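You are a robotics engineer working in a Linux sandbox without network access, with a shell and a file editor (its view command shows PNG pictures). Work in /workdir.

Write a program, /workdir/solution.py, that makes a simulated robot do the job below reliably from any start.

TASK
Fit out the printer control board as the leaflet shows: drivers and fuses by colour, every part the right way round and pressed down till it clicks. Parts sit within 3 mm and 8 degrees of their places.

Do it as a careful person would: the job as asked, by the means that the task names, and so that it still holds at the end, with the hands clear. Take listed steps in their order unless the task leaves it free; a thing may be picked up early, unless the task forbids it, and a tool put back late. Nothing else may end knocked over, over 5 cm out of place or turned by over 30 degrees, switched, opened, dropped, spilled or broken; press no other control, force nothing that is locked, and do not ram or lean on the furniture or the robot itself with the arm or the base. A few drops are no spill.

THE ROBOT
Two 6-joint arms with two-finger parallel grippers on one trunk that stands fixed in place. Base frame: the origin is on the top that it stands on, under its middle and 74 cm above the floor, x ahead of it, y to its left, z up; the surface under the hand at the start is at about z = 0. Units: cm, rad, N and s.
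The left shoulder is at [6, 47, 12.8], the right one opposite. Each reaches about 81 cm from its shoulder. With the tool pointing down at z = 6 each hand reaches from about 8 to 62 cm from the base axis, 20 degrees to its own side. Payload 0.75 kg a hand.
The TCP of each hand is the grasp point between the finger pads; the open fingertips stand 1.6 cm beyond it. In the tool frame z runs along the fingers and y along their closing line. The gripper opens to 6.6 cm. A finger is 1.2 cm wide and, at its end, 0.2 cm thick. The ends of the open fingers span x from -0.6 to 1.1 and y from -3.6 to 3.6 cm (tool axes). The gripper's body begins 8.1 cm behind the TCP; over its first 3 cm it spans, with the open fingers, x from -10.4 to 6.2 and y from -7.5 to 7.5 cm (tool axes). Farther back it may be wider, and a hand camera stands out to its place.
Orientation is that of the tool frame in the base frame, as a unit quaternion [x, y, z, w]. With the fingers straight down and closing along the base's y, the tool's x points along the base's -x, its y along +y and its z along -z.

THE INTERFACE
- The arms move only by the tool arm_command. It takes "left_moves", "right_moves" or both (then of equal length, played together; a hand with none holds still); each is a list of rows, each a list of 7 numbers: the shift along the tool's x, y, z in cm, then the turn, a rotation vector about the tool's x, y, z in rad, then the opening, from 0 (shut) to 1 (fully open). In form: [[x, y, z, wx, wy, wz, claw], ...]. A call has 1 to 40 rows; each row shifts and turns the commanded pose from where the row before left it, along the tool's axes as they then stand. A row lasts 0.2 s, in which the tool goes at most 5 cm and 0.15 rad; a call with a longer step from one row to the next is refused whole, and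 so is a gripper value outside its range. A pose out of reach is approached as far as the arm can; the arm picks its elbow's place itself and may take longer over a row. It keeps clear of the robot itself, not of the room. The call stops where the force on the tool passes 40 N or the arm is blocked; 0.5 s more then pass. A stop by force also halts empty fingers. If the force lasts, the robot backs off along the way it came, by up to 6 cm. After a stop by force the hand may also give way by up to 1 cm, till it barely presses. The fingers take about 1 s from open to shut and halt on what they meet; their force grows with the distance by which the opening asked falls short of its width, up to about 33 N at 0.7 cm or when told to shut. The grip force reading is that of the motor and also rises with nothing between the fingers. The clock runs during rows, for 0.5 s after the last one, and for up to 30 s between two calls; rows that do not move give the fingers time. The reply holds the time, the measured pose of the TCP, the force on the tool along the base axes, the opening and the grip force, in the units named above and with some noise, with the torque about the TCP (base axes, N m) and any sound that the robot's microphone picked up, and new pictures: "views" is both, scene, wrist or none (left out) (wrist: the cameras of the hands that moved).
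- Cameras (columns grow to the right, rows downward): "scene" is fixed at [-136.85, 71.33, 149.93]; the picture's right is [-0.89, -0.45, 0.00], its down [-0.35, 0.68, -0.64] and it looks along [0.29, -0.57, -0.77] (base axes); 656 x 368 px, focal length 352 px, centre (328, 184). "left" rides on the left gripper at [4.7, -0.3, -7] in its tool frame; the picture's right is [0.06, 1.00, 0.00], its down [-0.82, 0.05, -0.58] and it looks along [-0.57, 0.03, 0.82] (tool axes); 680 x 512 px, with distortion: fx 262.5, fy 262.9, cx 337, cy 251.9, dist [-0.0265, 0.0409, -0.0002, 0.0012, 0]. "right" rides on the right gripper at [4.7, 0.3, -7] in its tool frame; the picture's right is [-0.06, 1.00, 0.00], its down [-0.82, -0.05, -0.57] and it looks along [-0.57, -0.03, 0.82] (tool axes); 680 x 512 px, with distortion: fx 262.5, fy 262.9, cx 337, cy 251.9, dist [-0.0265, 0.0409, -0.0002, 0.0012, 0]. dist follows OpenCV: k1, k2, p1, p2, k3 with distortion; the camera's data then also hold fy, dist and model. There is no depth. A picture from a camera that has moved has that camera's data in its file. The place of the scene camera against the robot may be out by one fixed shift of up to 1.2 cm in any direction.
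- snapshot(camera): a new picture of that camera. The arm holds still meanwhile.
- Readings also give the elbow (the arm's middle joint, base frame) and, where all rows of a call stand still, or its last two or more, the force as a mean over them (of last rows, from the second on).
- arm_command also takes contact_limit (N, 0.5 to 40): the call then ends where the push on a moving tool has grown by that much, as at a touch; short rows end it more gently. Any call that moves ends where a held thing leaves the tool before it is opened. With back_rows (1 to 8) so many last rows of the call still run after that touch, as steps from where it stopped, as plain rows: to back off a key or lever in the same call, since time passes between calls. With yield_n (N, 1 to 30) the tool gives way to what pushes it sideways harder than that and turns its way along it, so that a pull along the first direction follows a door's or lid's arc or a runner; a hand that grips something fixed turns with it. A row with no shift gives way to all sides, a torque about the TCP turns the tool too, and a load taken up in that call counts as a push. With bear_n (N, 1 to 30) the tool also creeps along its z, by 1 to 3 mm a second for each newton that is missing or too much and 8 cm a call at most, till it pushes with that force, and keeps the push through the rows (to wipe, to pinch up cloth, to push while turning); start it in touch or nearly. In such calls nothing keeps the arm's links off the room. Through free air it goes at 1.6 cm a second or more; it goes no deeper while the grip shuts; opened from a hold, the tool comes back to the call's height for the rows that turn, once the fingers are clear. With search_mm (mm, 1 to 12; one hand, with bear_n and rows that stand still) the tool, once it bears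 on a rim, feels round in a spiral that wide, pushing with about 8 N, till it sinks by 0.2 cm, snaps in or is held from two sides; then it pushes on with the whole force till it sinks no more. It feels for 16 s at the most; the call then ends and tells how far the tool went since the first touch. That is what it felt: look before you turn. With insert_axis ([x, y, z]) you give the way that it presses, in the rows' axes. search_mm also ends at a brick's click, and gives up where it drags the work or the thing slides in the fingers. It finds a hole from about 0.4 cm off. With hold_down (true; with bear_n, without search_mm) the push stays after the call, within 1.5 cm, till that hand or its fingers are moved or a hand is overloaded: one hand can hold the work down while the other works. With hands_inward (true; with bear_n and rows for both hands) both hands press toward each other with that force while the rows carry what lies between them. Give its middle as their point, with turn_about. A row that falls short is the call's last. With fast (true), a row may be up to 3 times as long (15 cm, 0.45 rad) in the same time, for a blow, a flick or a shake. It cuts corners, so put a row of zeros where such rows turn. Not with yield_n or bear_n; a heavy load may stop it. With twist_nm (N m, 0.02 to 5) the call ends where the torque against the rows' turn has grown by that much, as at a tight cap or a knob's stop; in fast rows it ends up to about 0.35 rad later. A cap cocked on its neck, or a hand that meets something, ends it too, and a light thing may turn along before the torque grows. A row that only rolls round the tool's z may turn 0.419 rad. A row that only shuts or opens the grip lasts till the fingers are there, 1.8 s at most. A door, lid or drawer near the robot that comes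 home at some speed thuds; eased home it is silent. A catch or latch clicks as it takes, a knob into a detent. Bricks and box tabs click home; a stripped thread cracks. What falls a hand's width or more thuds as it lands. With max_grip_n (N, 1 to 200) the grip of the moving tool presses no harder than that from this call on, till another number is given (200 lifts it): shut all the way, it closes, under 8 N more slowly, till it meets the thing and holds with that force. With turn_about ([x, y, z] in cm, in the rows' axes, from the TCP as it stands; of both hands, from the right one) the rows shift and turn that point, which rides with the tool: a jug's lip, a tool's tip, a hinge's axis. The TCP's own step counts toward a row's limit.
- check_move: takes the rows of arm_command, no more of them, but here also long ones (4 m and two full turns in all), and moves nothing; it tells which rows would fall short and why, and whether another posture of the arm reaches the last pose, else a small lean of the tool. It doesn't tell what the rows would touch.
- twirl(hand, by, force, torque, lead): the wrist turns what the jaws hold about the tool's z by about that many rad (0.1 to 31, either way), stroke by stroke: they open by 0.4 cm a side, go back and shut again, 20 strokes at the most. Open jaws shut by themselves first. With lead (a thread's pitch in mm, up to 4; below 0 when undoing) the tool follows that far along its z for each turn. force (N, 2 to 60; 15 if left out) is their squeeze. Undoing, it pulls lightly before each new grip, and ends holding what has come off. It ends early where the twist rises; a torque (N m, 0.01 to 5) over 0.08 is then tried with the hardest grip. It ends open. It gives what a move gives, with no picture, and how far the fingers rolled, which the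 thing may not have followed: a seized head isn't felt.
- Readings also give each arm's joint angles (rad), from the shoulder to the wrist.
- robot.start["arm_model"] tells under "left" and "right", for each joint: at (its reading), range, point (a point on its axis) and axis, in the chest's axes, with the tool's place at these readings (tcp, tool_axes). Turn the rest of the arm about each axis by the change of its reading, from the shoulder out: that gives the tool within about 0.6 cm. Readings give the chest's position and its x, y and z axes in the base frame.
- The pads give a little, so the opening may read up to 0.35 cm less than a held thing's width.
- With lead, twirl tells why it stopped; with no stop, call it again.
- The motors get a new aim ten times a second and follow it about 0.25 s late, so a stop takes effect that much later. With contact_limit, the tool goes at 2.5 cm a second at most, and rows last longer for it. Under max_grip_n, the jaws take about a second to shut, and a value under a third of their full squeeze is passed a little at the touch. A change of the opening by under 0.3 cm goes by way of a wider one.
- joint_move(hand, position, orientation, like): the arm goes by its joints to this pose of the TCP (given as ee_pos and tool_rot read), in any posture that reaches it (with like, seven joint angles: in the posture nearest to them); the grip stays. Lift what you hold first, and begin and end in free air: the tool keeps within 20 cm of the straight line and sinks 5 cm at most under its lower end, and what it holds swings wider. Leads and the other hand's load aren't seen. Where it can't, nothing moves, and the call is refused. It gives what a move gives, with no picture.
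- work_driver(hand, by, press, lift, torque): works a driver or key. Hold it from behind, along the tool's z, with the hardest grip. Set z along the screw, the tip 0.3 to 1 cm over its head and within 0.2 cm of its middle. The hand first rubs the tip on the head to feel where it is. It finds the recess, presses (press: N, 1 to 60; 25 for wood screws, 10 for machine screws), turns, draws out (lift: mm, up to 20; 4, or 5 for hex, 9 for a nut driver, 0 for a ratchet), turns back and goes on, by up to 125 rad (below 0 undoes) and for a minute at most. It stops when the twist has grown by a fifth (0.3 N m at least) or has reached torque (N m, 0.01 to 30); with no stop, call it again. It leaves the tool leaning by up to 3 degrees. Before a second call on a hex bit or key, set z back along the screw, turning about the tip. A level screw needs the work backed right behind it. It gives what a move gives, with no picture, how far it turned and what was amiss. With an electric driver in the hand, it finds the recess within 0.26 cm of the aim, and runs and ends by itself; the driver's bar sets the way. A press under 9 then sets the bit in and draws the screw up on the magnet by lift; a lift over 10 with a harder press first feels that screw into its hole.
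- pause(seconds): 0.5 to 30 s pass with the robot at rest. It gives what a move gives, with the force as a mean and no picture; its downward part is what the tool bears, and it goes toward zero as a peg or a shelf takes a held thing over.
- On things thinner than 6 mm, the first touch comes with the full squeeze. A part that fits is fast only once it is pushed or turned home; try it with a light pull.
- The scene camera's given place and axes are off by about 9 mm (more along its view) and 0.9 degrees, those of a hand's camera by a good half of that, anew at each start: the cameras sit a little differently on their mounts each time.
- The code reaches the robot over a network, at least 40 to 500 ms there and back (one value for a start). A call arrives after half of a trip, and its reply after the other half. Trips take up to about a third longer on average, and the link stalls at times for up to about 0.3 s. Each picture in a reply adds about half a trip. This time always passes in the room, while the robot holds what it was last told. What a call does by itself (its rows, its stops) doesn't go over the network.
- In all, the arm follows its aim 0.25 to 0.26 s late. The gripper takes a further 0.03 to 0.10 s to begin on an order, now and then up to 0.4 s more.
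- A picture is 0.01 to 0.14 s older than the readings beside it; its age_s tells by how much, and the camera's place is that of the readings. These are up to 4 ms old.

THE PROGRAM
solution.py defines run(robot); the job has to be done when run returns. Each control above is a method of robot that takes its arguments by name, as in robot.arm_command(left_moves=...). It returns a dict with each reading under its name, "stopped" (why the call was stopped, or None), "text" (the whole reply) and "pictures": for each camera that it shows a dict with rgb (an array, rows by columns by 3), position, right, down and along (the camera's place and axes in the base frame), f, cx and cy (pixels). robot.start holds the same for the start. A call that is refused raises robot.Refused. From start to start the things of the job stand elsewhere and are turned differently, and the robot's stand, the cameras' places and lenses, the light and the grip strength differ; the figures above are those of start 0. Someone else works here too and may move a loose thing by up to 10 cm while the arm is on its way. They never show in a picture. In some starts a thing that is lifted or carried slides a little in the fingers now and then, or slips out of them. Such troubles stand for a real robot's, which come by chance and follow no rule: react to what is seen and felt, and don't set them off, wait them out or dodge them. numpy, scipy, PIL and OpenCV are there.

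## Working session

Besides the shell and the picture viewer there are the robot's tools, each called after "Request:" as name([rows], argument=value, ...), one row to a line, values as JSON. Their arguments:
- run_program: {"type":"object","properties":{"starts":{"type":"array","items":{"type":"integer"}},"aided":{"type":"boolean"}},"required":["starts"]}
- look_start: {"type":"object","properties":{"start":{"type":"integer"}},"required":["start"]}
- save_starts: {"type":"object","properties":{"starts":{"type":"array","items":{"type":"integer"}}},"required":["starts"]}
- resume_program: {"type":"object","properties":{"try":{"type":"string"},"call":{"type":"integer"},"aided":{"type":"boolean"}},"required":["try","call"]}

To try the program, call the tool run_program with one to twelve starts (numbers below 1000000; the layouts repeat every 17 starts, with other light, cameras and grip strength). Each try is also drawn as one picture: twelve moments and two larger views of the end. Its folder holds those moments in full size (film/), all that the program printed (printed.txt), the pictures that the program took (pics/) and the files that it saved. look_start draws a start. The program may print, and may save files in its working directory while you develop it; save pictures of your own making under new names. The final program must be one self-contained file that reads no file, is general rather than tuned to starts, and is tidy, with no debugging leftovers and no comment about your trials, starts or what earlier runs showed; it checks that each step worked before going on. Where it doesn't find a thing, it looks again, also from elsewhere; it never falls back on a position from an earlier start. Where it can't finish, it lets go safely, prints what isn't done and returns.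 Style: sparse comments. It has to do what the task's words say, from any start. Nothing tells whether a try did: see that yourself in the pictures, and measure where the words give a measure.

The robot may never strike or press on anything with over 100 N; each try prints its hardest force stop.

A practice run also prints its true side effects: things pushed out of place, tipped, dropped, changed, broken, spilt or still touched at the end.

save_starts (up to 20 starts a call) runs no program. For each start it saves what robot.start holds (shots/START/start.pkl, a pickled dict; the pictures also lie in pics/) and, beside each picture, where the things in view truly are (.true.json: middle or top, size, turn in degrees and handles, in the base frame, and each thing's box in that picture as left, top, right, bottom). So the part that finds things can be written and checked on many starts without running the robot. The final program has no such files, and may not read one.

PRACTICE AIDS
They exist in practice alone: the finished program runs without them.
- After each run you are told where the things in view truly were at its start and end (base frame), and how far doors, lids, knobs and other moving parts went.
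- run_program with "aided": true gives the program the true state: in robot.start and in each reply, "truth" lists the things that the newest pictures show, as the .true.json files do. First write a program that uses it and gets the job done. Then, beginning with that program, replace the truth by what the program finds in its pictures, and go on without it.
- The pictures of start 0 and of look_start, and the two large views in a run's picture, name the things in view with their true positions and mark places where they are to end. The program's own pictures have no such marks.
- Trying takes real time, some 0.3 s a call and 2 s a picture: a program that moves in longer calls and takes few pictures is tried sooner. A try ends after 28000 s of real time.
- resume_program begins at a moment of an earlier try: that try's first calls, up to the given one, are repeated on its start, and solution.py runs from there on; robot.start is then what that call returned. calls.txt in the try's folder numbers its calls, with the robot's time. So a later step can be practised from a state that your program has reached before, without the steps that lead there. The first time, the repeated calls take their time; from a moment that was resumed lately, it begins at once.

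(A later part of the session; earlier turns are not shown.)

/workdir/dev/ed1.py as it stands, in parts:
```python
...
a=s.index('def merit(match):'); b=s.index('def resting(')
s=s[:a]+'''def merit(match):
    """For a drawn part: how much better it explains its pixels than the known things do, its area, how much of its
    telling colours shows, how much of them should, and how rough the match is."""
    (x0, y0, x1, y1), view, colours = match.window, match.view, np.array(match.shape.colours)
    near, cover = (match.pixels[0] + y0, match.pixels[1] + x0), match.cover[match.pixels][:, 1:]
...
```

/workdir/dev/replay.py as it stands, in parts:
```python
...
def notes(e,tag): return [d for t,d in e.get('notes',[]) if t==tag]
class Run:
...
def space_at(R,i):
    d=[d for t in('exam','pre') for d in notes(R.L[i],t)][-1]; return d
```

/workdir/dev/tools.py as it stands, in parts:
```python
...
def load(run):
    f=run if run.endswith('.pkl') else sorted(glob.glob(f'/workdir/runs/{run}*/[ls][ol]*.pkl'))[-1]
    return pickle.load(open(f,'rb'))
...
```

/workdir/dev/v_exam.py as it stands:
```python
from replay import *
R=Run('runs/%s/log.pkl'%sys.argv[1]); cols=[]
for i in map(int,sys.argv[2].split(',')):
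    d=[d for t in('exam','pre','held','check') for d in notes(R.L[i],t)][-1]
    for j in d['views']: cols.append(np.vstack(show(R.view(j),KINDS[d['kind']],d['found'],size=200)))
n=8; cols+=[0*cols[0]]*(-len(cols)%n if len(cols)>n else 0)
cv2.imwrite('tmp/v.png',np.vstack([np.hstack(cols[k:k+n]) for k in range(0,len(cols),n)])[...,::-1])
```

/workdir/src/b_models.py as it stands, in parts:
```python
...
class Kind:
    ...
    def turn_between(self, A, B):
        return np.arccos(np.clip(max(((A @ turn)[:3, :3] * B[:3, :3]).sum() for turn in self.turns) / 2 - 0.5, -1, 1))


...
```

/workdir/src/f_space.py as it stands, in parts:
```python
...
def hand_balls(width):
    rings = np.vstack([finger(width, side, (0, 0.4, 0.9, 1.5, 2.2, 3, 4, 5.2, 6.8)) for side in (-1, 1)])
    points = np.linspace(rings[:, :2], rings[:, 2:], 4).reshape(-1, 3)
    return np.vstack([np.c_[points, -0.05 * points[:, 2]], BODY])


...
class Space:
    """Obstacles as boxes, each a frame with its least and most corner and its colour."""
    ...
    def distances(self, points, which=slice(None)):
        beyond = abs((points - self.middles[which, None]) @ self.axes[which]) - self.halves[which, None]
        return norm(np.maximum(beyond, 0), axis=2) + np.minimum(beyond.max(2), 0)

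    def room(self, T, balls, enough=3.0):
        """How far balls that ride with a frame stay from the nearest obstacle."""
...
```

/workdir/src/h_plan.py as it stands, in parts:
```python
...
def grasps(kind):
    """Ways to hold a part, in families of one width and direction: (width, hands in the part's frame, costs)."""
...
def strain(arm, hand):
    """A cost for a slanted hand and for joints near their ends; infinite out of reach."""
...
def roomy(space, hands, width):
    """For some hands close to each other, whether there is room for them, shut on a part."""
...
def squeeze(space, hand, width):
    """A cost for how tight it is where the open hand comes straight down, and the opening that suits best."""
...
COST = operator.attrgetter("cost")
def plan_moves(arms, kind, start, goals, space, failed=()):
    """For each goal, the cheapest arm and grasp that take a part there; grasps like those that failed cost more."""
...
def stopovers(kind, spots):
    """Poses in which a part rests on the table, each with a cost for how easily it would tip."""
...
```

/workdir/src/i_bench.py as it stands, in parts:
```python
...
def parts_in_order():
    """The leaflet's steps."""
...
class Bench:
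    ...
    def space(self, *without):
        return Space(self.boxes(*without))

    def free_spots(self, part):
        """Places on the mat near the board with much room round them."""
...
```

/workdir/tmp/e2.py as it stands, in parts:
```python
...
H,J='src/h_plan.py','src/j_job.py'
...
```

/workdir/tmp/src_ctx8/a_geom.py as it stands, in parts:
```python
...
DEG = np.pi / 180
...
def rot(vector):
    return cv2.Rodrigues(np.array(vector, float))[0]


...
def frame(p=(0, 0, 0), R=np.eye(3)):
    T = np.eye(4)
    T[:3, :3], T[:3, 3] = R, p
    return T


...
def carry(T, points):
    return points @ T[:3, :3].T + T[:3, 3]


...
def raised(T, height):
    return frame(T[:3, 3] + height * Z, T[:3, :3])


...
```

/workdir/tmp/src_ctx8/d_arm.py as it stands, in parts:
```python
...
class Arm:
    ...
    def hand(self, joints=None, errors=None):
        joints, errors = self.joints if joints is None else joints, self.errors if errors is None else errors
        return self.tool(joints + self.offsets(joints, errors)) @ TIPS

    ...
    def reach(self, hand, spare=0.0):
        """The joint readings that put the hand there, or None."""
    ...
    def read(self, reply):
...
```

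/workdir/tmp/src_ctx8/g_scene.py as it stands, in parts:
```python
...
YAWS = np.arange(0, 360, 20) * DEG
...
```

Request:
resume_program(try="026_start38", call=158, aided=true)

```text
start 38: the program ran to its end; ended at 471 s after 42 calls; force stops 0; side effects: none; picture: runs/028_start38/film.png
truly, at the start (base frame, cm): purple motor driver middle [25.9, 24.8, 0.6], turned -92.0 degrees; red motor driver middle [41.1, 0.1, 0.6], turned 87.0 degrees; yellow motor driver middle [36.2, 25.2, 0.6], turned 41.0 degrees; pink motor driver middle [31.3, 13.6, 1.2], turned -90.0 degrees; wide terminal plug middle [41.5, -11.2, 1.2], turned 60.0 degrees; narrow terminal plug middle [36.1, -35.0, 1.2], turned 5.0 degrees; radio module middle [27.6, -17.1, 0.8], turned -87.0 degrees; memory card middle [26.1, 18.6, 2.2], turned -90.0 degrees; memory stick middle [26.1, 13.2, 2.9], turned -90.0 degrees; heat sink middle [43.1, 22.0, 0.8], turned -41.0 degrees; heat sink middle [44.3, 13.1, 0.8], turned 82.0 degrees; fuse holder middle [31.7, -23.3, 0.7], turned -90.0 degrees; driver holder middle [31.7, 16.0, 0.9], turned -90.0 degrees; leaflet middle [57.2, -14.2, 13.3], turned -99.0 degrees; drive yoke middle [24.7, 29.8, 1.2], turned -90.0 degrees; retaining cap middle [38.2, 30.5, 0.8], turned -90.0 degrees
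truly, at the end (base frame, cm): purple motor driver middle [32.1, 4.0, 2.0], turned -90.0 degrees; red motor driver middle [32.1, 0.7, 2.0], turned -90.0 degrees; yellow motor driver middle [32.1, -2.6, 2.0], turned -91.0 degrees; pink motor driver middle [32.1, -5.9, 2.0], turned -90.0 degrees; brown fuse middle [17.3, -23.6, 0.3], turned 115.0 degrees; red fuse middle [12.2, -17.2, 0.3], turned -51.0 degrees; blue fuse middle [9.4, -11.8, 0.3], turned 28.0 degrees; wide terminal plug middle [41.5, -11.2, 1.2], turned 60.0 degrees; narrow terminal plug middle [36.1, -35.0, 1.2], turned 5.0 degrees; radio module middle [27.6, -17.1, 0.8], turned -87.0 degrees; memory stick middle [26.1, 13.3, 2.9], turned -90.0 degrees; heat sink middle [43.1, 22.0, 0.8], turned -41.0 degrees; heat sink middle [11.5, -21.7, 0.8], turned -31.0 degrees; heat sink middle [32.1, 4.0, 3.1], turned 90.0 degrees; driver holder middle [31.7, 16.1, 0.9], turned -90.0 degrees; fuse holder middle [31.7, -23.3, 0.7], turned -90.0 degrees
026_start38:158 [-0.2  0.1  0.1]
0 start  [32.1 4.0 2.0] 0 [32.0 4.0 3.4] 1 90.00 hand [-0.7 -0.1 8.9] F [-5.4 10.0 0.1] w 1.82
1 open  [32.1 4.0 2.0] 0 [32.1 4.0 3.2] 0 90.00 hand [-0.9 0.1 9.0] F [-4.0 6.4 -0.6] w 3.05
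2 rise  [32.1 4.0 2.0] 0 [32.1 4.0 3.2] 0 90.00 hand [-1.5 0.3 33.6] F [0.4 0.2 -7.6] w 3.05
5 above  [32.1 4.0 2.0] 0 [32.1 4.0 3.2] 0 90.00 hand [0.5 -0.8 22.7] F [2.0 -2.7 4.7] w 0.01
6 guide  [32.1 4.0 2.0] 0 [32.1 4.0 3.2] 0 90.00 hand [-0.8 0.2 18.9] F [-1.9 4.6 2.1] w 0.01
7 push1  [32.1 4.0 2.0] 0 [32.1 4.0 3.2] 0 90.00 hand [-1.4 -0.1 18.8] F [1.3 -1.1 -1.0] w 0.01
8 push2  [32.1 4.0 2.0] 0 [32.1 4.0 3.2] 0 90.00 hand [-1.3 -0.1 18.8] F [0.3 1.0 -0.1] w 0.01
9 push4  [32.1 4.0 2.0] 0 [32.1 4.0 3.2] 0 90.00 hand [-1.4 -0.2 18.0] F [-0.8 0.7 1.7] w 0.01
10 push6  [32.1 4.0 2.0] 0 [32.1 4.0 3.2] 1 90.00 hand [-1.4 1.1 16.8] F [3.2 -5.8 4.6] w 0.01
11 push8 snap [32.1 4.0 2.0] 0 [32.1 4.0 3.1] 0 90.00 hand [-1.6 1.4 15.7] F [-5.5 8.4 5.7] w 0.01
12 push11  [32.1 4.0 2.0] 0 [32.1 4.0 3.1] 0 90.00 hand [-1.7 1.2 15.7] F [-3.8 5.8 10.4] w 0.01
13 shake11  [32.1 4.0 2.0] 0 [32.1 4.0 3.1] 0 90.00 hand [-1.6 1.2 15.7] F [4.8 -7.0 16.0] w 0.01
14 shake5  [32.1 4.0 2.0] 0 [32.1 4.0 3.1] 0 90.00 hand [-1.7 1.1 15.7] F [-1.3 0.6 6.5] w 0.01
15 shake2  [32.1 4.0 2.0] 0 [32.1 4.0 3.1] 0 90.00 hand [-1.7 1.0 15.8] F [-3.3 5.4 0.4] w 0.01
16 shake17  [32.1 4.0 2.0] 0 [32.1 4.0 3.1] 0 90.00 hand [-1.6 1.1 15.7] F [2.4 -3.6 20.3] w 0.01
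17 shake2  [32.1 4.0 2.0] 0 [32.1 4.0 3.1] 0 90.00 hand [-1.6 0.9 15.8] F [-3.1 4.7 0.6] w 0.01
18 rise  [32.1 4.0 2.0] 0 [32.1 4.0 3.1] 0 90.00 hand [-2.3 0.9 34.1] F [1.4 -1.1 -8.0] w 0.01
25 around  [32.1 4.0 2.0] 0 [32.1 4.0 3.1] 0 90.00 hand [-0.1 -0.5 -1.9] F [-8.8 13.6 -0.6] w 3.10
26 grip pop [32.1 4.0 2.0] 0 [32.1 4.0 3.1] 0 90.00 hand [0.4 -0.7 -1.9] F [3.6 -6.3 0.3] w 1.86
27 lift  [32.0 4.1 4.5] 0 [32.0 4.1 5.5] 0 90.00 hand [-1.2 0.4 22.6] F [0.3 0.4 -6.9] w 1.86
39 insert  [32.1 4.0 2.0] 0 [32.1 4.0 3.0] 0 90.00 hand [0.4 -0.4 -2.9] F [1.8 -3.9 27.3] w 1.86
41 let go  [32.1 4.0 2.0] 0 [32.1 4.0 3.1] 0 90.00 hand [-0.0 -0.4 -2.5] F [-2.1 4.9 -1.2] w 3.05
42 rise  [32.1 4.0 2.0] 0 [32.1 4.0 3.1] 0 90.00 hand [-1.0 -0.8 26.6] F [1.8 -1.0 -7.6] w 3.05
[(11, 'snap'), (26, 'pop')]
calls 43 pics 2 real 70 cpu 1
```

```bash
cd /workdir; tail -22 runs/028_start38/out.txt
```

```text
15 shake2  [32.1 4.0 2.0] 0 [32.1 4.0 3.1] 0 90.00 hand [-1.7 1.0 15.8] F [-3.3 5.4 0.4] w 0.01
16 shake17  [32.1 4.0 2.0] 0 [32.1 4.0 3.1] 0 90.00 hand [-1.6 1.1 15.7] F [2.4 -3.6 20.3] w 0.01
17 shake2  [32.1 4.0 2.0] 0 [32.1 4.0 3.1] 0 90.00 hand [-1.6 0.9 15.8] F [-3.1 4.7 0.6] w 0.01
18 rise  [32.1 4.0 2.0] 0 [32.1 4.0 3.1] 0 90.00 hand [-2.3 0.9 34.1] F [1.4 -1.1 -8.0] w 0.01
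25 around  [32.1 4.0 2.0] 0 [32.1 4.0 3.1] 0 90.00 hand [-0.1 -0.5 -1.9] F [-8.8 13.6 -0.6] w 3.10
26 heard pop
26 grip pop [32.1 4.0 2.0] 0 [32.1 4.0 3.1] 0 90.00 hand [0.4 -0.7 -1.9] F [3.6 -6.3 0.3] w 1.86
27 lift  [32.0 4.1 4.5] 0 [32.0 4.1 5.5] 0 90.00 hand [-1.2 0.4 22.6] F [0.3 0.4 -6.9] w 1.86
30 hover purple driver board [0.8 0.5 0.9]
31 poise purple driver miss [2.5 0.5 -6.1 0.1]
32 poise purple driver miss [1.3 -0.8 -3.0 0.2]
33 poise purple driver miss [-0.3 -0.6 -2.0 -0.0]
34 poise purple driver miss [0.5 -0.3 -1.3 -0.0]
35 down purple driver miss [-0.1 1.0 -3.6 0.0]
36 press 11 5.15 [1.3 -0.8] [0.5 0.0 7.6] False
37 press 17 5.32 [0.9 -0.6] [-4.9 7.9 16.6] False
38 press 23 5.41 [0.7 -0.6] [0.3 -0.4 23.0] False
39 press 29 5.53 [0.8 -0.9] [1.8 -3.9 27.3] False
39 pressed purple driver miss [0.7 0.2 1.9 -0.1] click False
39 insert  [32.1 4.0 2.0] 0 [32.1 4.0 3.0] 0 90.00 hand [0.4 -0.4 -2.9] F [1.8 -3.9 27.3] w 1.86
41 let go  [32.1 4.0 2.0] 0 [32.1 4.0 3.1] 0 90.00 hand [-0.0 -0.4 -2.5] F [-2.1 4.9 -1.2] w 3.05
42 rise  [32.1 4.0 2.0] 0 [32.1 4.0 3.1] 0 90.00 hand [-1.0 -0.8 26.6] F [1.8 -1.0 -7.6] w 3.05
```

```bash
cd /workdir; awk '$1>=760 && $1<=800' runs/026_start36/out.txt | cut -c1-200; echo; awk '$1>=335 && $1<=464' runs/026_start41/out.txt | grep -v rival | cut -c1-170 | head -60
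```

```text
760 exam red fuse fit 2.28 a 0.98 d [-0.7 2.8 0.4] 1 lead 0.98 B 2.96 at [4.0 -16.0 0.3] t90 err [5.9 3.2 -0.2] T90 y121
760 rival 0.39 [np.str_('red'), np.str_('red')]
760 plan red fuse right 6.86 tip [-1.7 0.0 10.6] dir [0.7 0.0 -0.7] w 1.88 2.98
763 pre red fuse fit 1.82 a 0.93 d [1.6 -0.9 -0.1] 1 err [7.6 2.3 -0.3] T90 y50
768 grip red fuse miss 0.07 width -0.13 off [0.4 0.2 0.0]
769 held red fuse fit -0.59 a 0.40 d [1.4 0.1 0.7] 0 err [8.7 2.1 1.3] T90 y46 gain 1.75 by [-7.6 -13.8 -35.7]
769 TROUBLE red fuse out of reach
772 heard pop
779 exam red fuse fit 2.54 a 0.98 d [5.2 -2.9 -16.9] 35 lead 2.91 B 2.98 at [35.4 1.1 0.2] t90 err [6.1 2.1 -1.4] T90 y25
779 rival 0.54 [np.str_('red'), np.str_('red')]
779 stage red fuse left 3.47 tip [-0.3 0.0 12.4] dir [-1.0 0.0 -0.0] w 1.88 2.98 onward 6.89
783 pre red fuse fit 2.17 a 0.95 d [0.2 1.1 -0.1] 1 err [6.3 3.2 -1.5] T90 y19
788 grip red fuse miss 0.08 width -0.07 off [-0.3 -1.2 2.0]
789 held red fuse fit 1.32 a 0.94 d [-0.6 -0.2 -0.4] 0 err [6.3 3.7 -1.9] T90 y-149 gain 0.03 by [-1.4 3.1 -6.0]
790 STOP stopped in row 10 (left hand): the held thing left the tool; the commanded pose is now the [1.3 -2.5 1.8]
791 TROUBLE red fuse stopped in row 10 (left hand): the held thing left the tool;
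796 exam red fuse fit -0.37 a 0.00 d [-16.5 4.3 -7.5] 150 lead 0.08 B -0.34 at [29.4 3.7 1.2] t64 err [187.1 -136.0 9.5] T90 y-164

335 exam brown fuse fit 2.28 a 0.98 d [1.0 -0.8 3.4] 4 lead 2.54 B 2.98 at [15.6 -15.5 0.2] t90 err [0.3 -2.3 -1.1] T90 y-28
335 stage brown fuse right 4.52 tip [-0.4 0.0 12.5] dir [1.0 0.0 -0.3] w 1.88 2.98 onward 7.05
338 pre brown fuse fit 2.07 a 0.95 d [0.0 -0.3 -0.2] 0 err [0.3 -2.6 -1.3] T90 y-24
340 grip brown fuse miss 0.06 width -0.11 off [-0.4 0.1 1.5]
341 held brown fuse fit 1.83 a 0.94 d [-0.2 -0.1 0.3] 0 err [-0.4 -2.6 -0.9] T90 y-3 gain -0.01 by [0.2 -0.1 -7.8]
351 exam brown fuse fit 1.94 a 0.77 d [2.0 1.1 1.0] 1 lead 0.93 B 2.74 at [34.4 8.8 0.2] t91 err [0.3 -2.6 -0.8] T90 y-167
351 stage brown fuse left 3.77 tip [0.3 0.0 12.4] dir [1.0 0.0 -0.0] w 1.88 2.98 onward 7.07
354 pre brown fuse fit 2.26 a 0.95 d [-0.2 0.6 -0.1] 0 err [0.1 -2.1 -0.9] T90 y-145
356 grip brown fuse miss 0.03 width -0.07 off [-0.1 1.7 -0.9]
357 held brown fuse fit 1.69 a 0.90 d [-0.4 0.4 -0.6] 0 err [0.2 -1.9 -0.7] T90 y97 gain 0.09 by [-1.3 5.1 -8.1]
366 exam brown fuse fit 2.40 a 0.97 d [0.2 -0.7 0.9] 0 lead 1.62 B 2.97 at [39.5 0.1 0.2] t90 err [0.0 -1.5 -1.4] T90 y-112
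366 stage brown fuse left 3.80 tip [0.3 0.0 12.4] dir [1.0 0.0 -0.0] w 1.88 2.98 onward 7.05
369 pre brown fuse fit 2.11 a 0.95 d [-0.3 0.8 -0.2] 0 err [-0.3 -0.7 -1.6] T90 y-107
374 grip brown fuse miss 0.19 width -1.88 off [0.6 -0.5 5.2]
375 TROUBLE brown fuse the grip was wrong
378 exam brown fuse fit 2.41 a 0.97 d [0.5 -0.8 0.1] 0 lead 1.70 B 2.97 at [39.5 0.1 0.2] t90 err [0.2 -1.5 -1.5] T90 y-107
378 stage brown fuse left 3.99 tip [0.3 0.0 12.4] dir [1.0 0.0 -0.0] w 1.88 2.98 onward 7.05
381 pre brown fuse fit 1.80 a 0.96 d [-0.4 0.2 -0.8] 1 err [-0.1 -1.3 -2.3] T90 y-94
386 grip brown fuse miss 0.06 width -0.08 off [-0.3 -0.0 0.6]
387 held brown fuse fit 1.34 a 0.96 d [-0.1 -0.0 -0.2] 0 err [-0.3 -1.1 -2.2] T90 y-75 gain 0.03 by [-0.2 2.2 8.8]
396 exam brown fuse fit 2.56 a 0.98 d [-0.0 0.6 0.3] 1 lead 2.36 B 2.98 at [34.1 8.8 0.2] t91 err [0.3 -2.0 -1.3] T90 y167
396 stage brown fuse left 3.76 tip [0.3 0.0 12.4] dir [1.0 0.0 -0.0] w 1.88 2.98 onward 7.07
399 pre brown fuse fit 2.26 a 0.95 d [-0.1 -0.2 -0.1] 0 err [0.1 -2.3 -1.4] T90 y-179
401 grip brown fuse miss 0.04 width -0.10 off [-0.3 0.5 -0.0]
402 held brown fuse fit 1.68 a 0.93 d [0.1 -0.3 -0.2] 0 err [0.6 -2.3 -0.9] T90 y-102 gain 0.07 by [-2.1 5.4 -11.8]
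411 exam brown fuse fit 2.41 a 0.97 d [-0.2 -0.2 1.1] 1 lead 1.58 B 2.97 at [39.4 0.1 0.2] t90 err [0.0 -1.2 -1.5] T90 y-90
411 stage brown fuse left 3.76 tip [0.3 0.0 12.4] dir [1.0 0.0 -0.0] w 1.88 2.98 onward 7.05
414 pre brown fuse fit 2.19 a 0.95 d [-0.3 0.7 -0.5] 1 err [-0.3 -0.5 -2.0] T90 y-87
419 grip brown fuse miss 0.08 width -0.10 off [0.2 -0.6 1.3]
420 held brown fuse fit 1.75 a 0.94 d [0.6 -2.0 1.3] 0 err [0.2 -1.5 -4.0] T90 y41 gain 0.04 by [-3.5 3.8 -13.7]
429 exam brown fuse fit 2.44 a 0.97 d [-1.6 0.7 0.3] 1 lead 1.87 B 2.97 at [34.1 8.8 0.2] t90 err [-0.2 -2.5 -0.9] T90 y-122
429 stage brown fuse left 3.77 tip [0.3 0.0 12.4] dir [1.0 0.0 -0.0] w 1.88 2.98 onward 7.07
432 pre brown fuse fit 2.26 a 0.95 d [0.1 0.3 0.0] 0 err [-0.1 -2.2 -0.9] T90 y-100
437 grip brown fuse miss 0.04 width -0.09 off [-0.1 -0.4 0.2]
438 held brown fuse fit 1.62 a 0.90 d [0.1 -0.4 -0.4] 0 err [0.6 -2.4 -0.7] T90 y-108 gain 0.10 by [-2.1 5.0 -9.0]
447 exam brown fuse fit 2.39 a 0.97 d [-0.1 -0.3 0.2] 1 lead 1.46 B 2.97 at [39.4 -0.1 0.2] t90 err [-0.5 -1.6 -1.3] T90 y-111
447 stage brown fuse left 3.81 tip [0.3 0.0 12.4] dir [1.0 0.0 -0.0] w 1.88 2.98 onward 7.05
450 pre brown fuse fit 2.18 a 0.95 d [-0.3 0.8 -1.1] 1 err [-0.8 -0.8 -2.4] T90 y-111
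455 grip brown fuse miss 0.10 width -0.09 off [-0.0 -1.3 5.7]
456 held brown fuse fit 1.63 a 0.94 d [0.3 -2.5 2.0] 0 err [0.2 -2.2 -4.9] T90 y101 gain -0.01 by [-2.5 0.1 -10.6]
457 STOP stopped in row 5 (left hand): the held thing left the tool; the commanded pose is now the  [-6.8 11.2 -1.2]
458 TROUBLE brown fuse stopped in row 5 (left hand): the held thing left the tool; 
464 exam red fuse fit 2.50 a 0.98 d [0.8 -0.4 -0.6] 2 lead 2.07 B 2.98 at [14.3 -27.7 0.2] t90 err [0.3 -2.6 -0.6] T90 y152
464 stage red fuse right 3.44 tip [0.3 0.0 12.4] dir [1.0 0.0 -0.0] w 1.88 2.98 onward 7.02
```

```bash
cd /workdir; cat > tmp/b.py <<'E'
from replay import *
from j_job import *
np.set_printoptions(precision=2,suppress=True,linewidth=200)
R=Run('/workdir/runs/026_start41/slim.pkl'); arms=list(R.arms.values())
P={p.name:p for p in parts_in_order()}
for i in (351,366,396):
    d=space_at(R,i); part=P[d['name']]; kind=part.kind; space=Space(d['boxes']); pose=d['found']
    seats=[R.B@part.seat@t for t in kind.turns]
    low=carry(pose,kind.shape.vertices)[:,2].min(); start=raised(pose,-low)
    print(i,start[:3].round(2).tolist(),low)
    f=plan_moves(arms,kind,start,seats,space); print(' fwd',[(round(p.cost,2),getattr(getattr(p,'arm',0),'side',0)) for p in f])
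    b=[plan_moves(arms,kind,s,[start],space)[0] for s in seats]; print(' back',[(round(p.cost,2),getattr(getattr(p,'arm',0),'side',0)) for p in b])
    spot=carry(start,kind.shape.middle)*(1,1,0)
    costs,poses=zip(*stopovers(kind,[spot]))
    k=np.argmin([kind.turn_between(p,start) for p in poses]); print(' nearest',k,kind.turn_between(poses[k],start)/DEG)
    on=np.min([list(map(COST,plan_moves(arms,kind,s,poses,space))) for s in seats],0).reshape(-1,len(YAWS)); print(on)
    print(np.array([min(map(COST,plan_moves(arms,kind,p,seats,space))) for p in poses[:len(YAWS)]]))
R=Run('/workdir/runs/026_start36/slim.pkl'); d=[d for d in notes(R.L[769],'held')][0]; space=Space(d['boxes']); a=R.arms['right']
print(R.place)
for i in range(769,776):
    a.read(dict(R.L[i],heard=None)); H=a.hand(); balls=hand_balls(a.width); D=space.distances(carry(H,balls[:,:3]))-balls[:,3]; D[0]=9
    k,j=np.unravel_index(D.argmin(),D.shape); print(i,H[:3,3],H[:3,2],H[:3,0],'room',D.min().round(2),space.colours[k],space.middles[k],balls[j],a.force)
E
./py tmp/b.py
```

```text
351 [[-0.01, 0.94, 0.34, 34.11], [0.01, 0.34, -0.94, 9.71], [-1.0, -0.0, -0.01, 0.26]] -0.034447545532055174
 fwd [(inf, 0), (inf, 0)]
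 back [(np.float64(7.07), 'right'), (inf, 0)]
 nearest 1 0.6177665336947592
[[8.29 7.05 7.35  inf  inf  inf  inf  inf  inf  inf  inf  inf  inf  inf  inf  inf  inf  inf]
 [8.29 7.05 7.35  inf  inf  inf  inf  inf  inf  inf  inf  inf  inf  inf  inf  inf  inf  inf]]
[inf inf inf inf inf inf inf inf inf inf inf inf inf inf inf inf inf inf]
366 [[-0.01, 1.0, -0.0, 39.5], [0.0, -0.0, -1.0, 0.98], [-1.0, -0.01, -0.0, 0.26]] -0.09221338890297648
 fwd [(inf, 0), (inf, 0)]
 back [(np.float64(7.13), 'right'), (inf, 0)]
 nearest 0 0.6176731204021544
[[7.07  inf  inf  inf  inf  inf  inf  inf  inf  inf  inf  inf  inf  inf  inf  inf  inf  inf]
 [7.07  inf  inf  inf  inf  inf  inf  inf  inf  inf  inf  inf  inf  inf  inf  inf  inf  inf]]
[inf inf inf inf inf inf inf inf inf inf inf inf inf inf inf inf inf inf]
396 [[-0.0, 0.94, 0.34, 33.81], [0.01, 0.34, -0.94, 9.67], [-1.0, 0.0, -0.01, 0.26]] -0.08558237156995085
 fwd [(inf, 0), (inf, 0)]
 back [(np.float64(7.07), 'right'), (inf, 0)]
 nearest 1 0.5775537295129695
[[7.55 7.05 7.32  inf  inf  inf  inf  inf  inf  inf  inf  inf  inf  inf  inf  inf  inf  inf]
 [7.55 7.05 7.32  inf  inf  inf  inf  inf  inf  inf  inf  inf  inf  inf  inf  inf  inf  inf]]
[inf inf inf inf inf inf inf inf inf inf inf inf inf inf inf inf inf inf]
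[24.38 -3.29 -1.56]
769 [  4.4  -15.98   3.04] [-0.7  -0.06 -0.71] [ 0.71  0.09 -0.7 ] room 3.39 mat [-1.75  0.   20.  ] [-2.1 -7.3 -9.2  0.8] [-0.4 -0.2 -7.8]
770 [34.39  1.09  1.74] [ 0.69  0.06 -0.72] [-0.71 -0.09 -0.7 ] room 0.38 blue [27.71  4.24  3.06] [ 2.84  4.   -6.8   0.34] [0.2 2.4 4.1]
771 [34.51  1.11  1.82] [ 0.7   0.06 -0.71] [-0.71 -0.08 -0.7 ] room 0.42 blue [27.71  4.24  3.06] [ 2.84  4.   -6.8   0.34] [0.3 5.7 0.4]
772 [34.6   1.2   1.09] [ 0.7   0.07 -0.71] [-0.71 -0.08 -0.7 ] room -0.3 blue [27.71  4.24  3.06] [ 2.84  4.   -6.8   0.34] [-0.9 -0.9  8.2]
773 [35.01  1.22  1.05] [ 0.71  0.07 -0.7 ] [-0.7  -0.07 -0.71] room -0.39 blue [27.71  4.24  3.06] [ 2.84  4.   -6.8   0.34] [-2.8 -7.8 17.2]
774 [35.05  1.23  1.06] [ 0.71  0.07 -0.7 ] [-0.7  -0.06 -0.71] room -0.35 blue [27.71  4.24  3.06] [ 2.84  4.   -6.8   0.34] [-1.1 -0.8  3. ]
775 [35.09  1.21  1.05] [ 0.71  0.07 -0.7 ] [-0.7  -0.06 -0.71] room -0.37 blue [27.71  4.24  3.06] [ 2.84  4.62 -6.8   0.34] [0.5 1.6 1.8]
```

```bash
cd /workdir; cat > tmp/b.py <<'E'
from replay import *
from j_job import *
np.set_printoptions(precision=2,suppress=True,linewidth=200)
R=Run('/workdir/runs/026_start41/slim.pkl'); arms=list(R.arms.values())
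P={p.name:p for p in parts_in_order()}
print(R.place)
d=space_at(R,351); part=P[d['name']]; kind=part.kind; space=Space(d['boxes']); pose=d['found']
low=carry(pose,kind.shape.vertices)[:,2].min(); start=raised(pose,-low)
for t in kind.turns:
  seat=R.B@part.seat@t
  for w,hands,costs in grasps(kind):
    if w<1 or abs(abs(hands[0][0,2])-0.707)>0.12 or hands[0][2,2]>0 or (start@hands[0])[2,2]>0: continue
    for a in arms:
        f=roomy(space,start@hands,w)&roomy(space,seat@hands,w)
        k=f.argmax()
        print(a.side,(seat@hands[0])[:3,2],(seat@hands[0])[2,0].round(1),f.sum(),a.reach(seat@hands[0],-9),a.reach(seat@hands[k],-9),'%.1f %.1f'%(strain(a,seat@hands[0]),strain(a,seat@hands[k])))
E
./py tmp/b.py; ./py dev/v_exam.py 026_start39 563,566 >/dev/null; awk '$1>=563 && $1<=566' runs/026_start39/out.txt | cut -c1-200; grep -m1 board runs/026_start39/out.txt
```

```text
[23.63 -3.74 -1.57]
left [ 0.   -0.79 -0.61] -0.8 11 [ 1.21  0.4   2.01  1.97  0.31 -2.27] [ 1.21  0.39  2.03  1.98  0.32 -2.29] inf inf
right [ 0.   -0.79 -0.61] -0.8 11 [ 1.31  1.32  0.21 -0.23  2.49  2.84] [ 1.32  1.31  0.21 -0.23  2.5   2.85] inf inf
left [ 0.   -0.71 -0.71] -0.7 11 [ 1.23  0.4   1.92  1.23  0.25 -1.53] [ 1.23  0.38  1.94  1.25  0.25 -1.55] inf inf
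right [ 0.   -0.71 -0.71] -0.7 11 [ 1.31  1.06  0.66 -0.13  2.18  2.95] [ 1.31  1.1   0.56 -0.13  2.23  2.94] inf inf
left [ 0.   -0.61 -0.79] -0.6 0 [ 1.25  0.41  1.82  0.57  0.34 -0.87] [ 1.25  0.41  1.82  0.57  0.34 -0.87] inf inf
right [ 0.   -0.61 -0.79] -0.6 0 [ 1.3   0.91  0.88 -0.08  1.98  2.97] [ 1.3   0.91  0.88 -0.08  1.98  2.97] inf inf
left [ 0.   -0.61 -0.79] 0.6 11 [1.24 0.4  1.85 0.62 0.32 2.23] [1.24 0.38 1.87 0.63 0.32 2.22] inf inf
right [ 0.   -0.61 -0.79] 0.6 11 [ 1.3   0.95  0.82 -0.08  2.   -0.17] [ 1.3   0.98  0.76 -0.08  2.04 -0.17] 1.3 inf
left [ 0.   -0.71 -0.71] 0.7 11 [1.23 0.4  1.94 1.32 0.24 1.52] [1.22 0.38 1.97 1.33 0.25 1.5 ] inf inf
right [ 0.   -0.71 -0.71] 0.7 11 [ 1.31  1.1   0.59 -0.13  2.21 -0.2 ] [ 1.31  1.16  0.46 -0.14  2.28 -0.22] inf inf
left [ 0.   -0.79 -0.61] 0.8 10 [1.21 0.4  2.03 2.02 0.33 0.81] [1.2  0.39 2.05 2.03 0.33 0.79] inf inf
right [ 0.   -0.79 -0.61] 0.8 10 [ 1.32  1.33  0.21 -0.22  2.49 -0.29] [ 1.32  1.32  0.21 -0.22  2.49 -0.29] inf inf
left [-0.    0.79 -0.61] -0.8 11 [ 1.39  1.32  0.2  -0.31  2.49  2.8 ] [ 1.39  1.32  0.2  -0.31  2.5   2.81] inf inf
right [-0.    0.79 -0.61] -0.8 11 [ 1.05  0.22  2.32  2.21  0.45 -2.39] [ 1.04  0.21  2.34  2.2   0.46 -2.4 ] inf inf
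left [-0.    0.71 -0.71] -0.7 11 [ 1.38  1.29  0.2  -0.26  2.4   2.83] [ 1.38  1.29  0.2  -0.26  2.4   2.84] inf inf
right [-0.    0.71 -0.71] -0.7 11 [ 1.08  0.2   2.25  1.76  0.32 -1.92] [ 1.07  0.18  2.27  1.75  0.32 -1.92] inf inf
left [-0.    0.61 -0.79] -0.6 0 [ 1.37  1.26  0.2  -0.22  2.3   2.86] [ 1.37  1.26  0.2  -0.22  2.3   2.86] inf inf
right [-0.    0.61 -0.79] -0.6 0 [ 1.11  0.2   2.16  1.08  0.31 -1.23] [ 1.11  0.2   2.16  1.08  0.31 -1.23] inf inf
left [-0.    0.61 -0.79] 0.6 11 [ 1.38  1.27  0.2  -0.22  2.29 -0.28] [ 1.38  1.27  0.2  -0.22  2.3  -0.28] inf inf
right [-0.    0.61 -0.79] 0.6 11 [1.1  0.2  2.19 1.14 0.3  1.84] [1.09 0.18 2.2  1.13 0.31 1.84] inf inf
left [-0.    0.71 -0.71] 0.7 11 [ 1.38  1.3   0.2  -0.26  2.39 -0.3 ] [ 1.38  1.3   0.2  -0.26  2.39 -0.3 ] inf inf
right [-0.    0.71 -0.71] 0.7 11 [1.07 0.21 2.27 1.82 0.33 1.14] [1.07 0.19 2.29 1.81 0.33 1.15] inf inf
left [-0.    0.79 -0.61] 0.8 10 [ 1.39  1.33  0.2  -0.31  2.49 -0.33] [ 1.39  1.33  0.2  -0.31  2.49 -0.33] inf inf
right [-0.    0.79 -0.61] 0.8 10 [1.05 0.23 2.34 2.24 0.47 0.7 ] [1.04 0.22 2.35 2.24 0.48 0.7 ] inf inf
563 exam brown fuse fit 0.98 a 0.86 d [0.1 2.4 -0.4] 1 lead 0.81 B 2.24 at [18.1 -4.7 0.2] t90 err [1.5 1.3 -0.7] T90 y118
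563 rival -2.82 [np.str_('orange'), np.str_('orange')]
563 TROUBLE brown fuse no grasp
566 exam brown fuse fit 1.75 a 0.87 d [-0.2 -0.0 -0.3] 1 lead 0.68 B 2.71 at [18.1 -4.7 0.2] t90 err [1.3 1.3 -1.0] T90 y136
566 rival 0.38 [np.str_('orange'), np.str_('orange')]
566 TROUBLE brown fuse no grasp
23 board [28.8 -3.2 -88.9] 6
```

View /workdir/tmp/v.png

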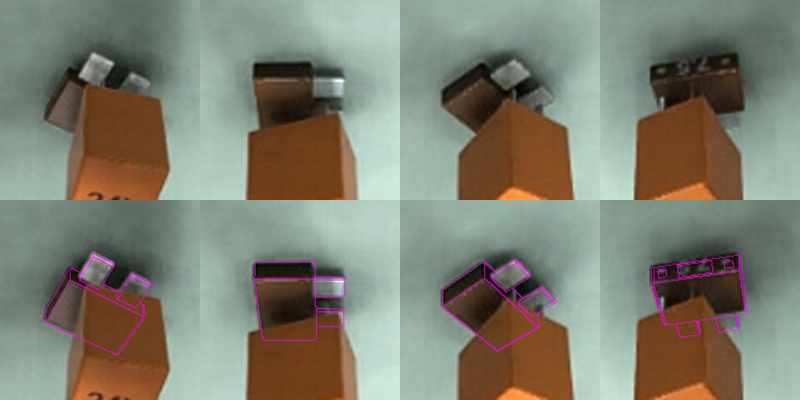

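```bash
cd /workdir; grep -m1 stock runs/026_start39/out.txt; sed -n '/^class Chart/,$p' src/g_scene.py; grep -n "^CELL\|^GRID\|^YAWS\|^UPS" src/*.py; sed -n '/^def footprint/,/^class/p' src/g_scene.py | head -12
```

```text
23 stock purple driver [25.6 18.6 1.0]; red driver [46.5 1.9 0.4]; yellow driver [43.4 17.1 0.5]; pink driver [30.1 10.2 0.1]; heat sink [38.8 -5.9 0.7]; heat sink [41.9 2.8 0.7]; heat sink [45.9 -6.8 0.7]; heat sink [17.5 -10.7 0.8]; radio [28.7 0.9 1.3]; brown fuse [18.1 -4.9 0.3]; red fuse [12.6 -18.0 0.1]; blue fuse [26.9 -9.4 1.6]; wide plug [46.3 -21.9 1.2]; narrow plug [27.5 -37.9 1.2]; relay [22.7 -5.4 2.1]; stick [19.4 14.7 3.0]; card [18.9 20.1 2.2];
class Chart:
    """Pictures laid over each other at some height, the nearer ones counting more."""

    def __init__(self, views, height):
        self.layers = []
        for view in views:
            points = carry(inv(view.camera), np.dstack([GRID, np.zeros(GRID.shape[:2]) + height]))
            pixels = view.project(points).astype(np.float32)
            weight = cv2.remap(view.clear, pixels, None, cv2.INTER_NEAREST) * (points[..., 2] > 1)
            self.layers.append((cv2.remap(smooth(view.rgb, 0.7), pixels, None, cv2.INTER_LINEAR),
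                                (weight * (view.camera[2, 3] / norm(points, axis=2)) ** 4).astype(np.float32)))
        self.weight = sum(weight for _, weight in self.layers)

    def share(self, test, *values):
        return sum(test(rgb, *values) * weight for rgb, weight in self.layers) / (self.weight + 0.01)

    def holders(self):
        """The poses of the grey trays that show in full, by their number."""
        grey = (smooth(self.share(tinted, -0.04, 0.08, 30, 140), 1) > 0.45).astype(np.uint8)
        found, light = {}, self.share(lambda rgb: np.minimum(rgb[..., 1], 110))
        for contour in cv2.findContours(grey, cv2.RETR_EXTERNAL, cv2.CHAIN_APPROX_NONE)[0]:
            middle, size, angle = cv2.minAreaRect(contour)
            if abs(min(size) * CELL - 10.8) < 1.5 and abs(max(size) * CELL - 15.6) < 1.5:
                def misses(x):
                    local = (GRID[0, 0] + contour[:, 0] * CELL - x[:2]) @ rot(x[2] * Z)[:2, :2]
                    return (abs(local) - x[3:] / 2).max(1)

                yaw = ((angle + 90 * (size[0] > size[1])) % 180 - 180) * DEG
                x = least_squares(misses, [*GRID[0, 0] + np.multiply(middle, CELL), yaw, 10.8, 15.6], loss="cauchy", f_scale=0.15).x
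                poses = [(number, on_table(*x[:2], x[2] + turn)) for number in (0, 1) for turn in (0, np.pi)]
                found.update([min(poses, key=lambda pose: light[footprint(HOLDERS[pose[0]].placed(pose[1])[1:], 0)].mean())])
        return found

    def leaflets(self):
        """Boxes for the white sheets that lean back behind the work."""
        white = smooth(self.share(tinted, 0, 0, 110, 400), 1) > 0.5
        count, labels = cv2.connectedComponents((white & (GRID[..., 0] > 40)).astype(np.uint8))
        boxes = []
        for mask in (labels == label for label in range(1, count)):
            if mask.sum() * CELL ** 2 > 30:
                front = GRID[mask.any(1), mask[mask.any(1)].argmax(1)]
                slope, offset = siegelslopes(front[:, 0], front[:, 1])
                ends = front[abs(front[:, 0] - slope * front[:, 1] - offset) < 0.8, 1] * np.hypot(1, slope)
                T = on_table(offset, 0, -np.arctan(slope)) @ frame(R=rot(27 * DEG * Y))
                boxes.append((T, (0, ends.min() - 0.5, 0), (14, ends.max() + 0.5, 31), "mirror"))
        return boxes

    def clutter(self, known):
        """Boxes for whatever else lies on the mat."""
        other = (self.share(tinted, -0.133, -0.064, 70, 215) < 0.35) & (self.weight > 0.05) & ~footprint(known, 1)
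        other = cv2.morphologyEx(other.astype(np.uint8), cv2.MORPH_OPEN, np.ones((3, 3), np.uint8))
        rectangles = map(cv2.minAreaRect, cv2.findContours(other, cv2.RETR_EXTERNAL, cv2.CHAIN_APPROX_SIMPLE)[0])
        return [(on_table(*GRID[0, 0] + np.multiply(middle, CELL), angle * DEG), (-w * CELL / 2, -d * CELL / 2, 0),
                 (w * CELL / 2, d * CELL / 2, 2.6), "mat") for middle, (w, d), angle in rectangles if w * d * CELL ** 2 < 200]

    def spots(self, colour, known, allowed):
        """The middles of small patches of a colour that no known thing accounts for, the clearest first."""
        if colour == "black":
            share = self.share(tinted, 0, -0.03, 75, 400) + self.share(lambda rgb: rgb.max(2) < 55)
        else:
            share = self.share(likeness, colour)
        twins = ("mirror", "white", "grey", "black") if colour == "black" else (colour,)
        share = share * ~footprint([box for box in known if box[3] in twins and box[2][2] > 1], 0.25)
        strength = smooth(share, 0.5 / CELL) - 1.4 * smooth(share, 1.5 / CELL)
        peaks = (strength == grow(strength, 4)) & (strength > 0.025) & allowed
        return [np.r_[spot, 1.3] for spot in GRID[peaks][np.argsort(-strength[peaks])]]


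def footprint(boxes, margin):
    mask = np.zeros(GRID.shape[:2], np.uint8)
    for T, lo, hi, _ in boxes:
        corners = cell_of(carry(T, lo + CORNERS * np.subtract(hi, lo)))
        cv2.fillConvexPoly(mask, cv2.convexHull(np.rint(corners).astype(np.int32)), 1)
    return grow(mask, int(margin / CELL)) > 0


def best_views(views, point, count):
    """The nearest pictures that show what lies round a point."""
    def shows(view):
        points = carry(inv(view.camera), point + 1.8 * (CORNERS - 0.5))
        return points[:, 2].min() > 3 and map_coordinates(view.clear, view.project(points).T[::-1], order=0).all()

    return sorted(filter(shows, views), key=lambda view: norm(view.camera[:3, 3] - point))[:count]
src/g_scene.py:7:YAWS = np.arange(0, 360, 20) * DEG
src/g_scene.py:8:UPS = sorted((np.array(up) / norm(up) for up in itertools.product((0, 1, -1), repeat=3) if any(up)), key=np.count_nonzero)
src/g_scene.py:190:CELL = 0.25
src/g_scene.py:191:GRID = np.dstack(np.meshgrid(np.arange(-6, 64, CELL), np.arange(-58, 42, CELL)))
def footprint(boxes, margin):
    mask = np.zeros(GRID.shape[:2], np.uint8)
    for T, lo, hi, _ in boxes:
        corners = cell_of(carry(T, lo + CORNERS * np.subtract(hi, lo)))
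        cv2.fillConvexPoly(mask, cv2.convexHull(np.rint(corners).astype(np.int32)), 1)
    return grow(mask, int(margin / CELL)) > 0


def best_views(views, point, count):
    """The nearest pictures that show what lies round a point."""
    def shows(view):
        points = carry(inv(view.camera), point + 1.8 * (CORNERS - 0.5))
```

```bash
cd /workdir; cat > tmp/b.py <<'E'
from replay import *
from j_job import *
np.set_printoptions(precision=2,suppress=True,linewidth=200)
R=Run('/workdir/runs/026_start36/slim.pkl'); d=[d for d in notes(R.L[769],'held')][0]; space=Space(d['boxes']); a=R.arms['right']
a.read(dict(R.L[769],heard=None)); H=a.hand()
B=Bench.__new__(Bench); B.boxes=lambda *x:d['boxes']
spots=B.free_spots(None); print(spots)
for spot in spots:
    o=[]
    for yaw in np.arange(-180,180,30)*DEG:
        hand=frame(spot+1.1*Z,rot(yaw*Z)@H[:3,:3]); o.append('%.1f/%.1f/%.2f'%(strain(a,hand),squeeze(space,raised(hand,.2),a.width)[0],space.room(hand,hand_balls(3))))
    print(*o)
Q=[]
for f in sorted(glob.glob('/workdir/runs/02[2-6]_start*')):
    L=load(f+'/slim.pkl')
    for i,e in enumerate(L):
        for d in notes(e,'down'):
            side='left' if 'left_moves' in e['args'] else 'right'
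            q=np.delete(e[side+'_joint angles'],2)
            if q[4]<0.55: Q.append((q[4],f[-11:],i,d['name'],q,d['miss']))
for q in sorted(Q,key=lambda q:q[0])[:14]: print(*q[1:])
E
./py tmp/b.py
```

```text
[array([35.25,  1.25,  0.  ]), array([13.25, -4.25,  0.  ]), array([13.25,  5.75,  0.  ])]
1.2/inf/-0.35 1.4/inf/-0.99 inf/inf/-0.35 1.2/0.6/0.01 1.2/0.4/0.65 inf/inf/-1.82 inf/inf/-3.47 inf/inf/-0.37 inf/0.4/0.72 inf/0.4/0.72 inf/1.2/-0.14 1.4/inf/-0.13
1.2/inf/-5.54 1.2/inf/-3.67 inf/inf/-0.53 inf/0.4/0.72 1.2/0.4/0.70 1.2/0.4/0.67 1.2/0.4/0.53 1.5/0.6/0.15 inf/0.4/0.67 inf/inf/-1.11 1.5/inf/-4.02 1.2/inf/-9.31
1.2/inf/-6.34 1.2/inf/-8.38 inf/inf/-3.36 inf/1.1/0.06 1.2/0.5/0.18 1.2/0.4/0.72 1.6/0.4/0.72 inf/inf/-0.98 inf/0.4/0.72 inf/0.4/0.72 inf/inf/-0.76 2.0/inf/-4.02
022_start20 388 narrow plug [ 1.08  0.14  2.27  1.52  0.34 -1.83] [-0.62 -1.71 -5.9   0.28]
026_start37 442 narrow plug [1.07 0.15 2.3  1.66 0.35 1.15] [ 0.04 -1.55 -5.47 -0.12]
023_start25 83 brown fuse [ 1.19  0.41  1.97  1.87  0.35 -2.17] [-1.04  1.29 -4.55 -0.4 ]
026_start41 493 red fuse [1.03 0.13 2.36 1.79 0.35 1.13] [-0.49 -0.33 -2.61 -0.04]
026_start43 252 brown fuse [ 1.08  0.18  2.23  1.5   0.36 -1.73] [-0.27 -0.79 -3.11  0.36]
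024_start24 82 blue fuse [1.27 0.51 1.66 0.48 0.37 2.38] [-0.12  0.59 -3.43  0.1 ]
026_start42 519 brown fuse [1.08 0.19 2.25 1.56 0.37 1.3 ] [-0.44  0.07 -3.32  0.28]
025_start25 92 brown fuse [ 1.08  0.19  2.23  1.57  0.39 -1.84] [-0.8  -1.56 -4.41  0.19]
026_start36 753 brown fuse [ 1.07  0.19  2.22  1.58  0.39 -1.94] [-0.99 -0.7  -4.66  0.33]
024_start32 90 brown fuse [1.   0.25 2.16 1.43 0.4  1.25] [-0.79 -0.2  -3.16  0.17]
026_start37 272 brown fuse [0.99 0.08 2.4  1.67 0.4  1.08] [-1.33 -1.76 -3.91 -0.18]
026_start42 546 red fuse [1.04 0.14 2.33 1.64 0.4  1.19] [ 0.34 -0.99 -4.05 -0.05]
023_start19 95 brown fuse [ 1.07  0.19  2.22  1.53  0.4  -1.89] [-0.46 -0.33 -3.69  0.14]
026_start43 292 red fuse [ 1.04  0.14  2.31  1.62  0.4  -1.9 ] [ 0.67 -0.93 -3.35  0.01]
```

```bash
cd /workdir; ./py dev/v_exam.py 026_start36 763,769,789 >/dev/null; ./py - <<'E'
import sys; sys.path[:0]=['/workdir/dev','/workdir/src']
from replay import *
np.set_printoptions(precision=2,suppress=True,linewidth=200)
R=Run('/workdir/runs/026_start36/slim.pkl')
for i in list(range(766,773))+list(range(786,793)):
    e=R.L[i]; side='left' if 'left_moves' in e['args'] or e['args'].get('hand')=='left' else 'right'; a=R.arms[side]; a.read(dict(e,heard=None))
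    print(i,a.hand()[:3,3],a.width,[(t['centre'],t['tilt'],t['yaw']) for t in e.get('truth') or [] if t['name']=='red fuse'],e.get('heard'))
E
grep -h "gain" runs/02[2-6]*/out.txt | awk '{for(i=1;i<=NF;i++) if($i=="gain" && $(i+1)>0.35) print}' | cut -c1-170; grep -h "left the tool" runs/02[2-6]*/out.txt | grep TROUBLE | cut -c1-60
```

```text
766 [  4.35 -16.08   0.42] 2.97 [([3.4, -16.3, 0.3], 90, 6.0)] None
767 [  4.35 -16.08   0.42] 2.98 [([3.4, -16.3, 0.3], 90, 6.0)] None
768 [  4.33 -16.03   0.45] 1.75 [([3.4, -16.3, 0.3], 90, -79.0)] None
769 [  4.4  -15.98   3.04] 1.75 [([3.5, -16.2, 2.8], 90, 15.0)] None
770 [34.39  1.09  1.74] 1.75 [([34.1, 0.8, 1.6], 89, -136.0)] None
771 [34.51  1.11  1.82] 1.75 [([34.2, 0.8, 1.7], 90, -127.0)] None
772 [34.6   1.2   1.09] 1.75 [([34.3, 0.9, 0.9], 90, 82.0)] pop
786 [35.23  1.09  0.09] 2.99 [([34.8, 0.9, 0.3], 90, -175.0)] None
787 [35.07  1.15  0.19] 2.99 [([34.8, 0.9, 0.3], 90, -175.0)] None
788 [35.09  1.07  0.31] 1.81 [([34.8, 0.8, 0.3], 90, -110.0)] None
789 [35.14  1.06  3.02] 1.81 [([34.8, 0.7, 3.0], 90, -64.0)] None
790 [30.79  3.09  9.96] 0.02 [([10.9, 17.0, 0.6], 112, 45.0)] None
791 [30.82  3.11  9.97] 0.02 [([10.7, 17.3, 0.3], 90, -92.0)] None
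792 [30.79  3.15  9.71] 0.02 [([10.7, 17.3, 0.3], 90, -92.0)] None
180 held sink pink driver fit 1.61 a 0.97 d [2.0 -0.1 -1.5] 0 err [8.2 -2.2 -1.9] T0 y0 gain 0.36 by [-0.9 3.6 -5.2]
334 held brown fuse fit 0.50 a 0.95 d [0.1 -0.2 0.1] 0 err [-3.1 -1.0 -1.2] T90 y-124 gain 0.53 by [-2.0 13.1 45.9]
75 held brown fuse fit 0.93 a 0.86 d [0.5 -0.8 -1.0] 0 err [102.5 55.6 28.9] T0 y-30 gain 0.50 by [-2.4 6.6 -16.1]
913 held card fit -0.10 a 0.82 d [0.1 0.7 0.5] 0 err [-3.2 -1.8 0.4] T1 y1 gain 0.42 by [6.2 -3.1 3.3]
769 held red fuse fit -0.59 a 0.40 d [1.4 0.1 0.7] 0 err [8.7 2.1 1.3] T90 y46 gain 1.75 by [-7.6 -13.8 -35.7]
321 held radio fit 0.77 a 0.88 d [-0.2 0.0 0.2] 0 err [-0.7 -2.4 -1.0] T42 y0 gain 0.36 by [0.6 -0.1 4.6]
33 TROUBLE yellow driver stopped in row 6 (left hand): the h
47 TROUBLE yellow driver stopped in row 6 (left hand): the h
149 TROUBLE yellow driver stopped in row 7 (right hand): the
280 TROUBLE red driver stopped in row 4 (left hand): the hel
403 TROUBLE pink driver stopped in row 1 (right hand): the h
791 TROUBLE red fuse stopped in row 10 (left hand): the held
458 TROUBLE brown fuse stopped in row 5 (left hand): the hel
150 TROUBLE pink driver stopped in row 30 (left hand): the h
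```

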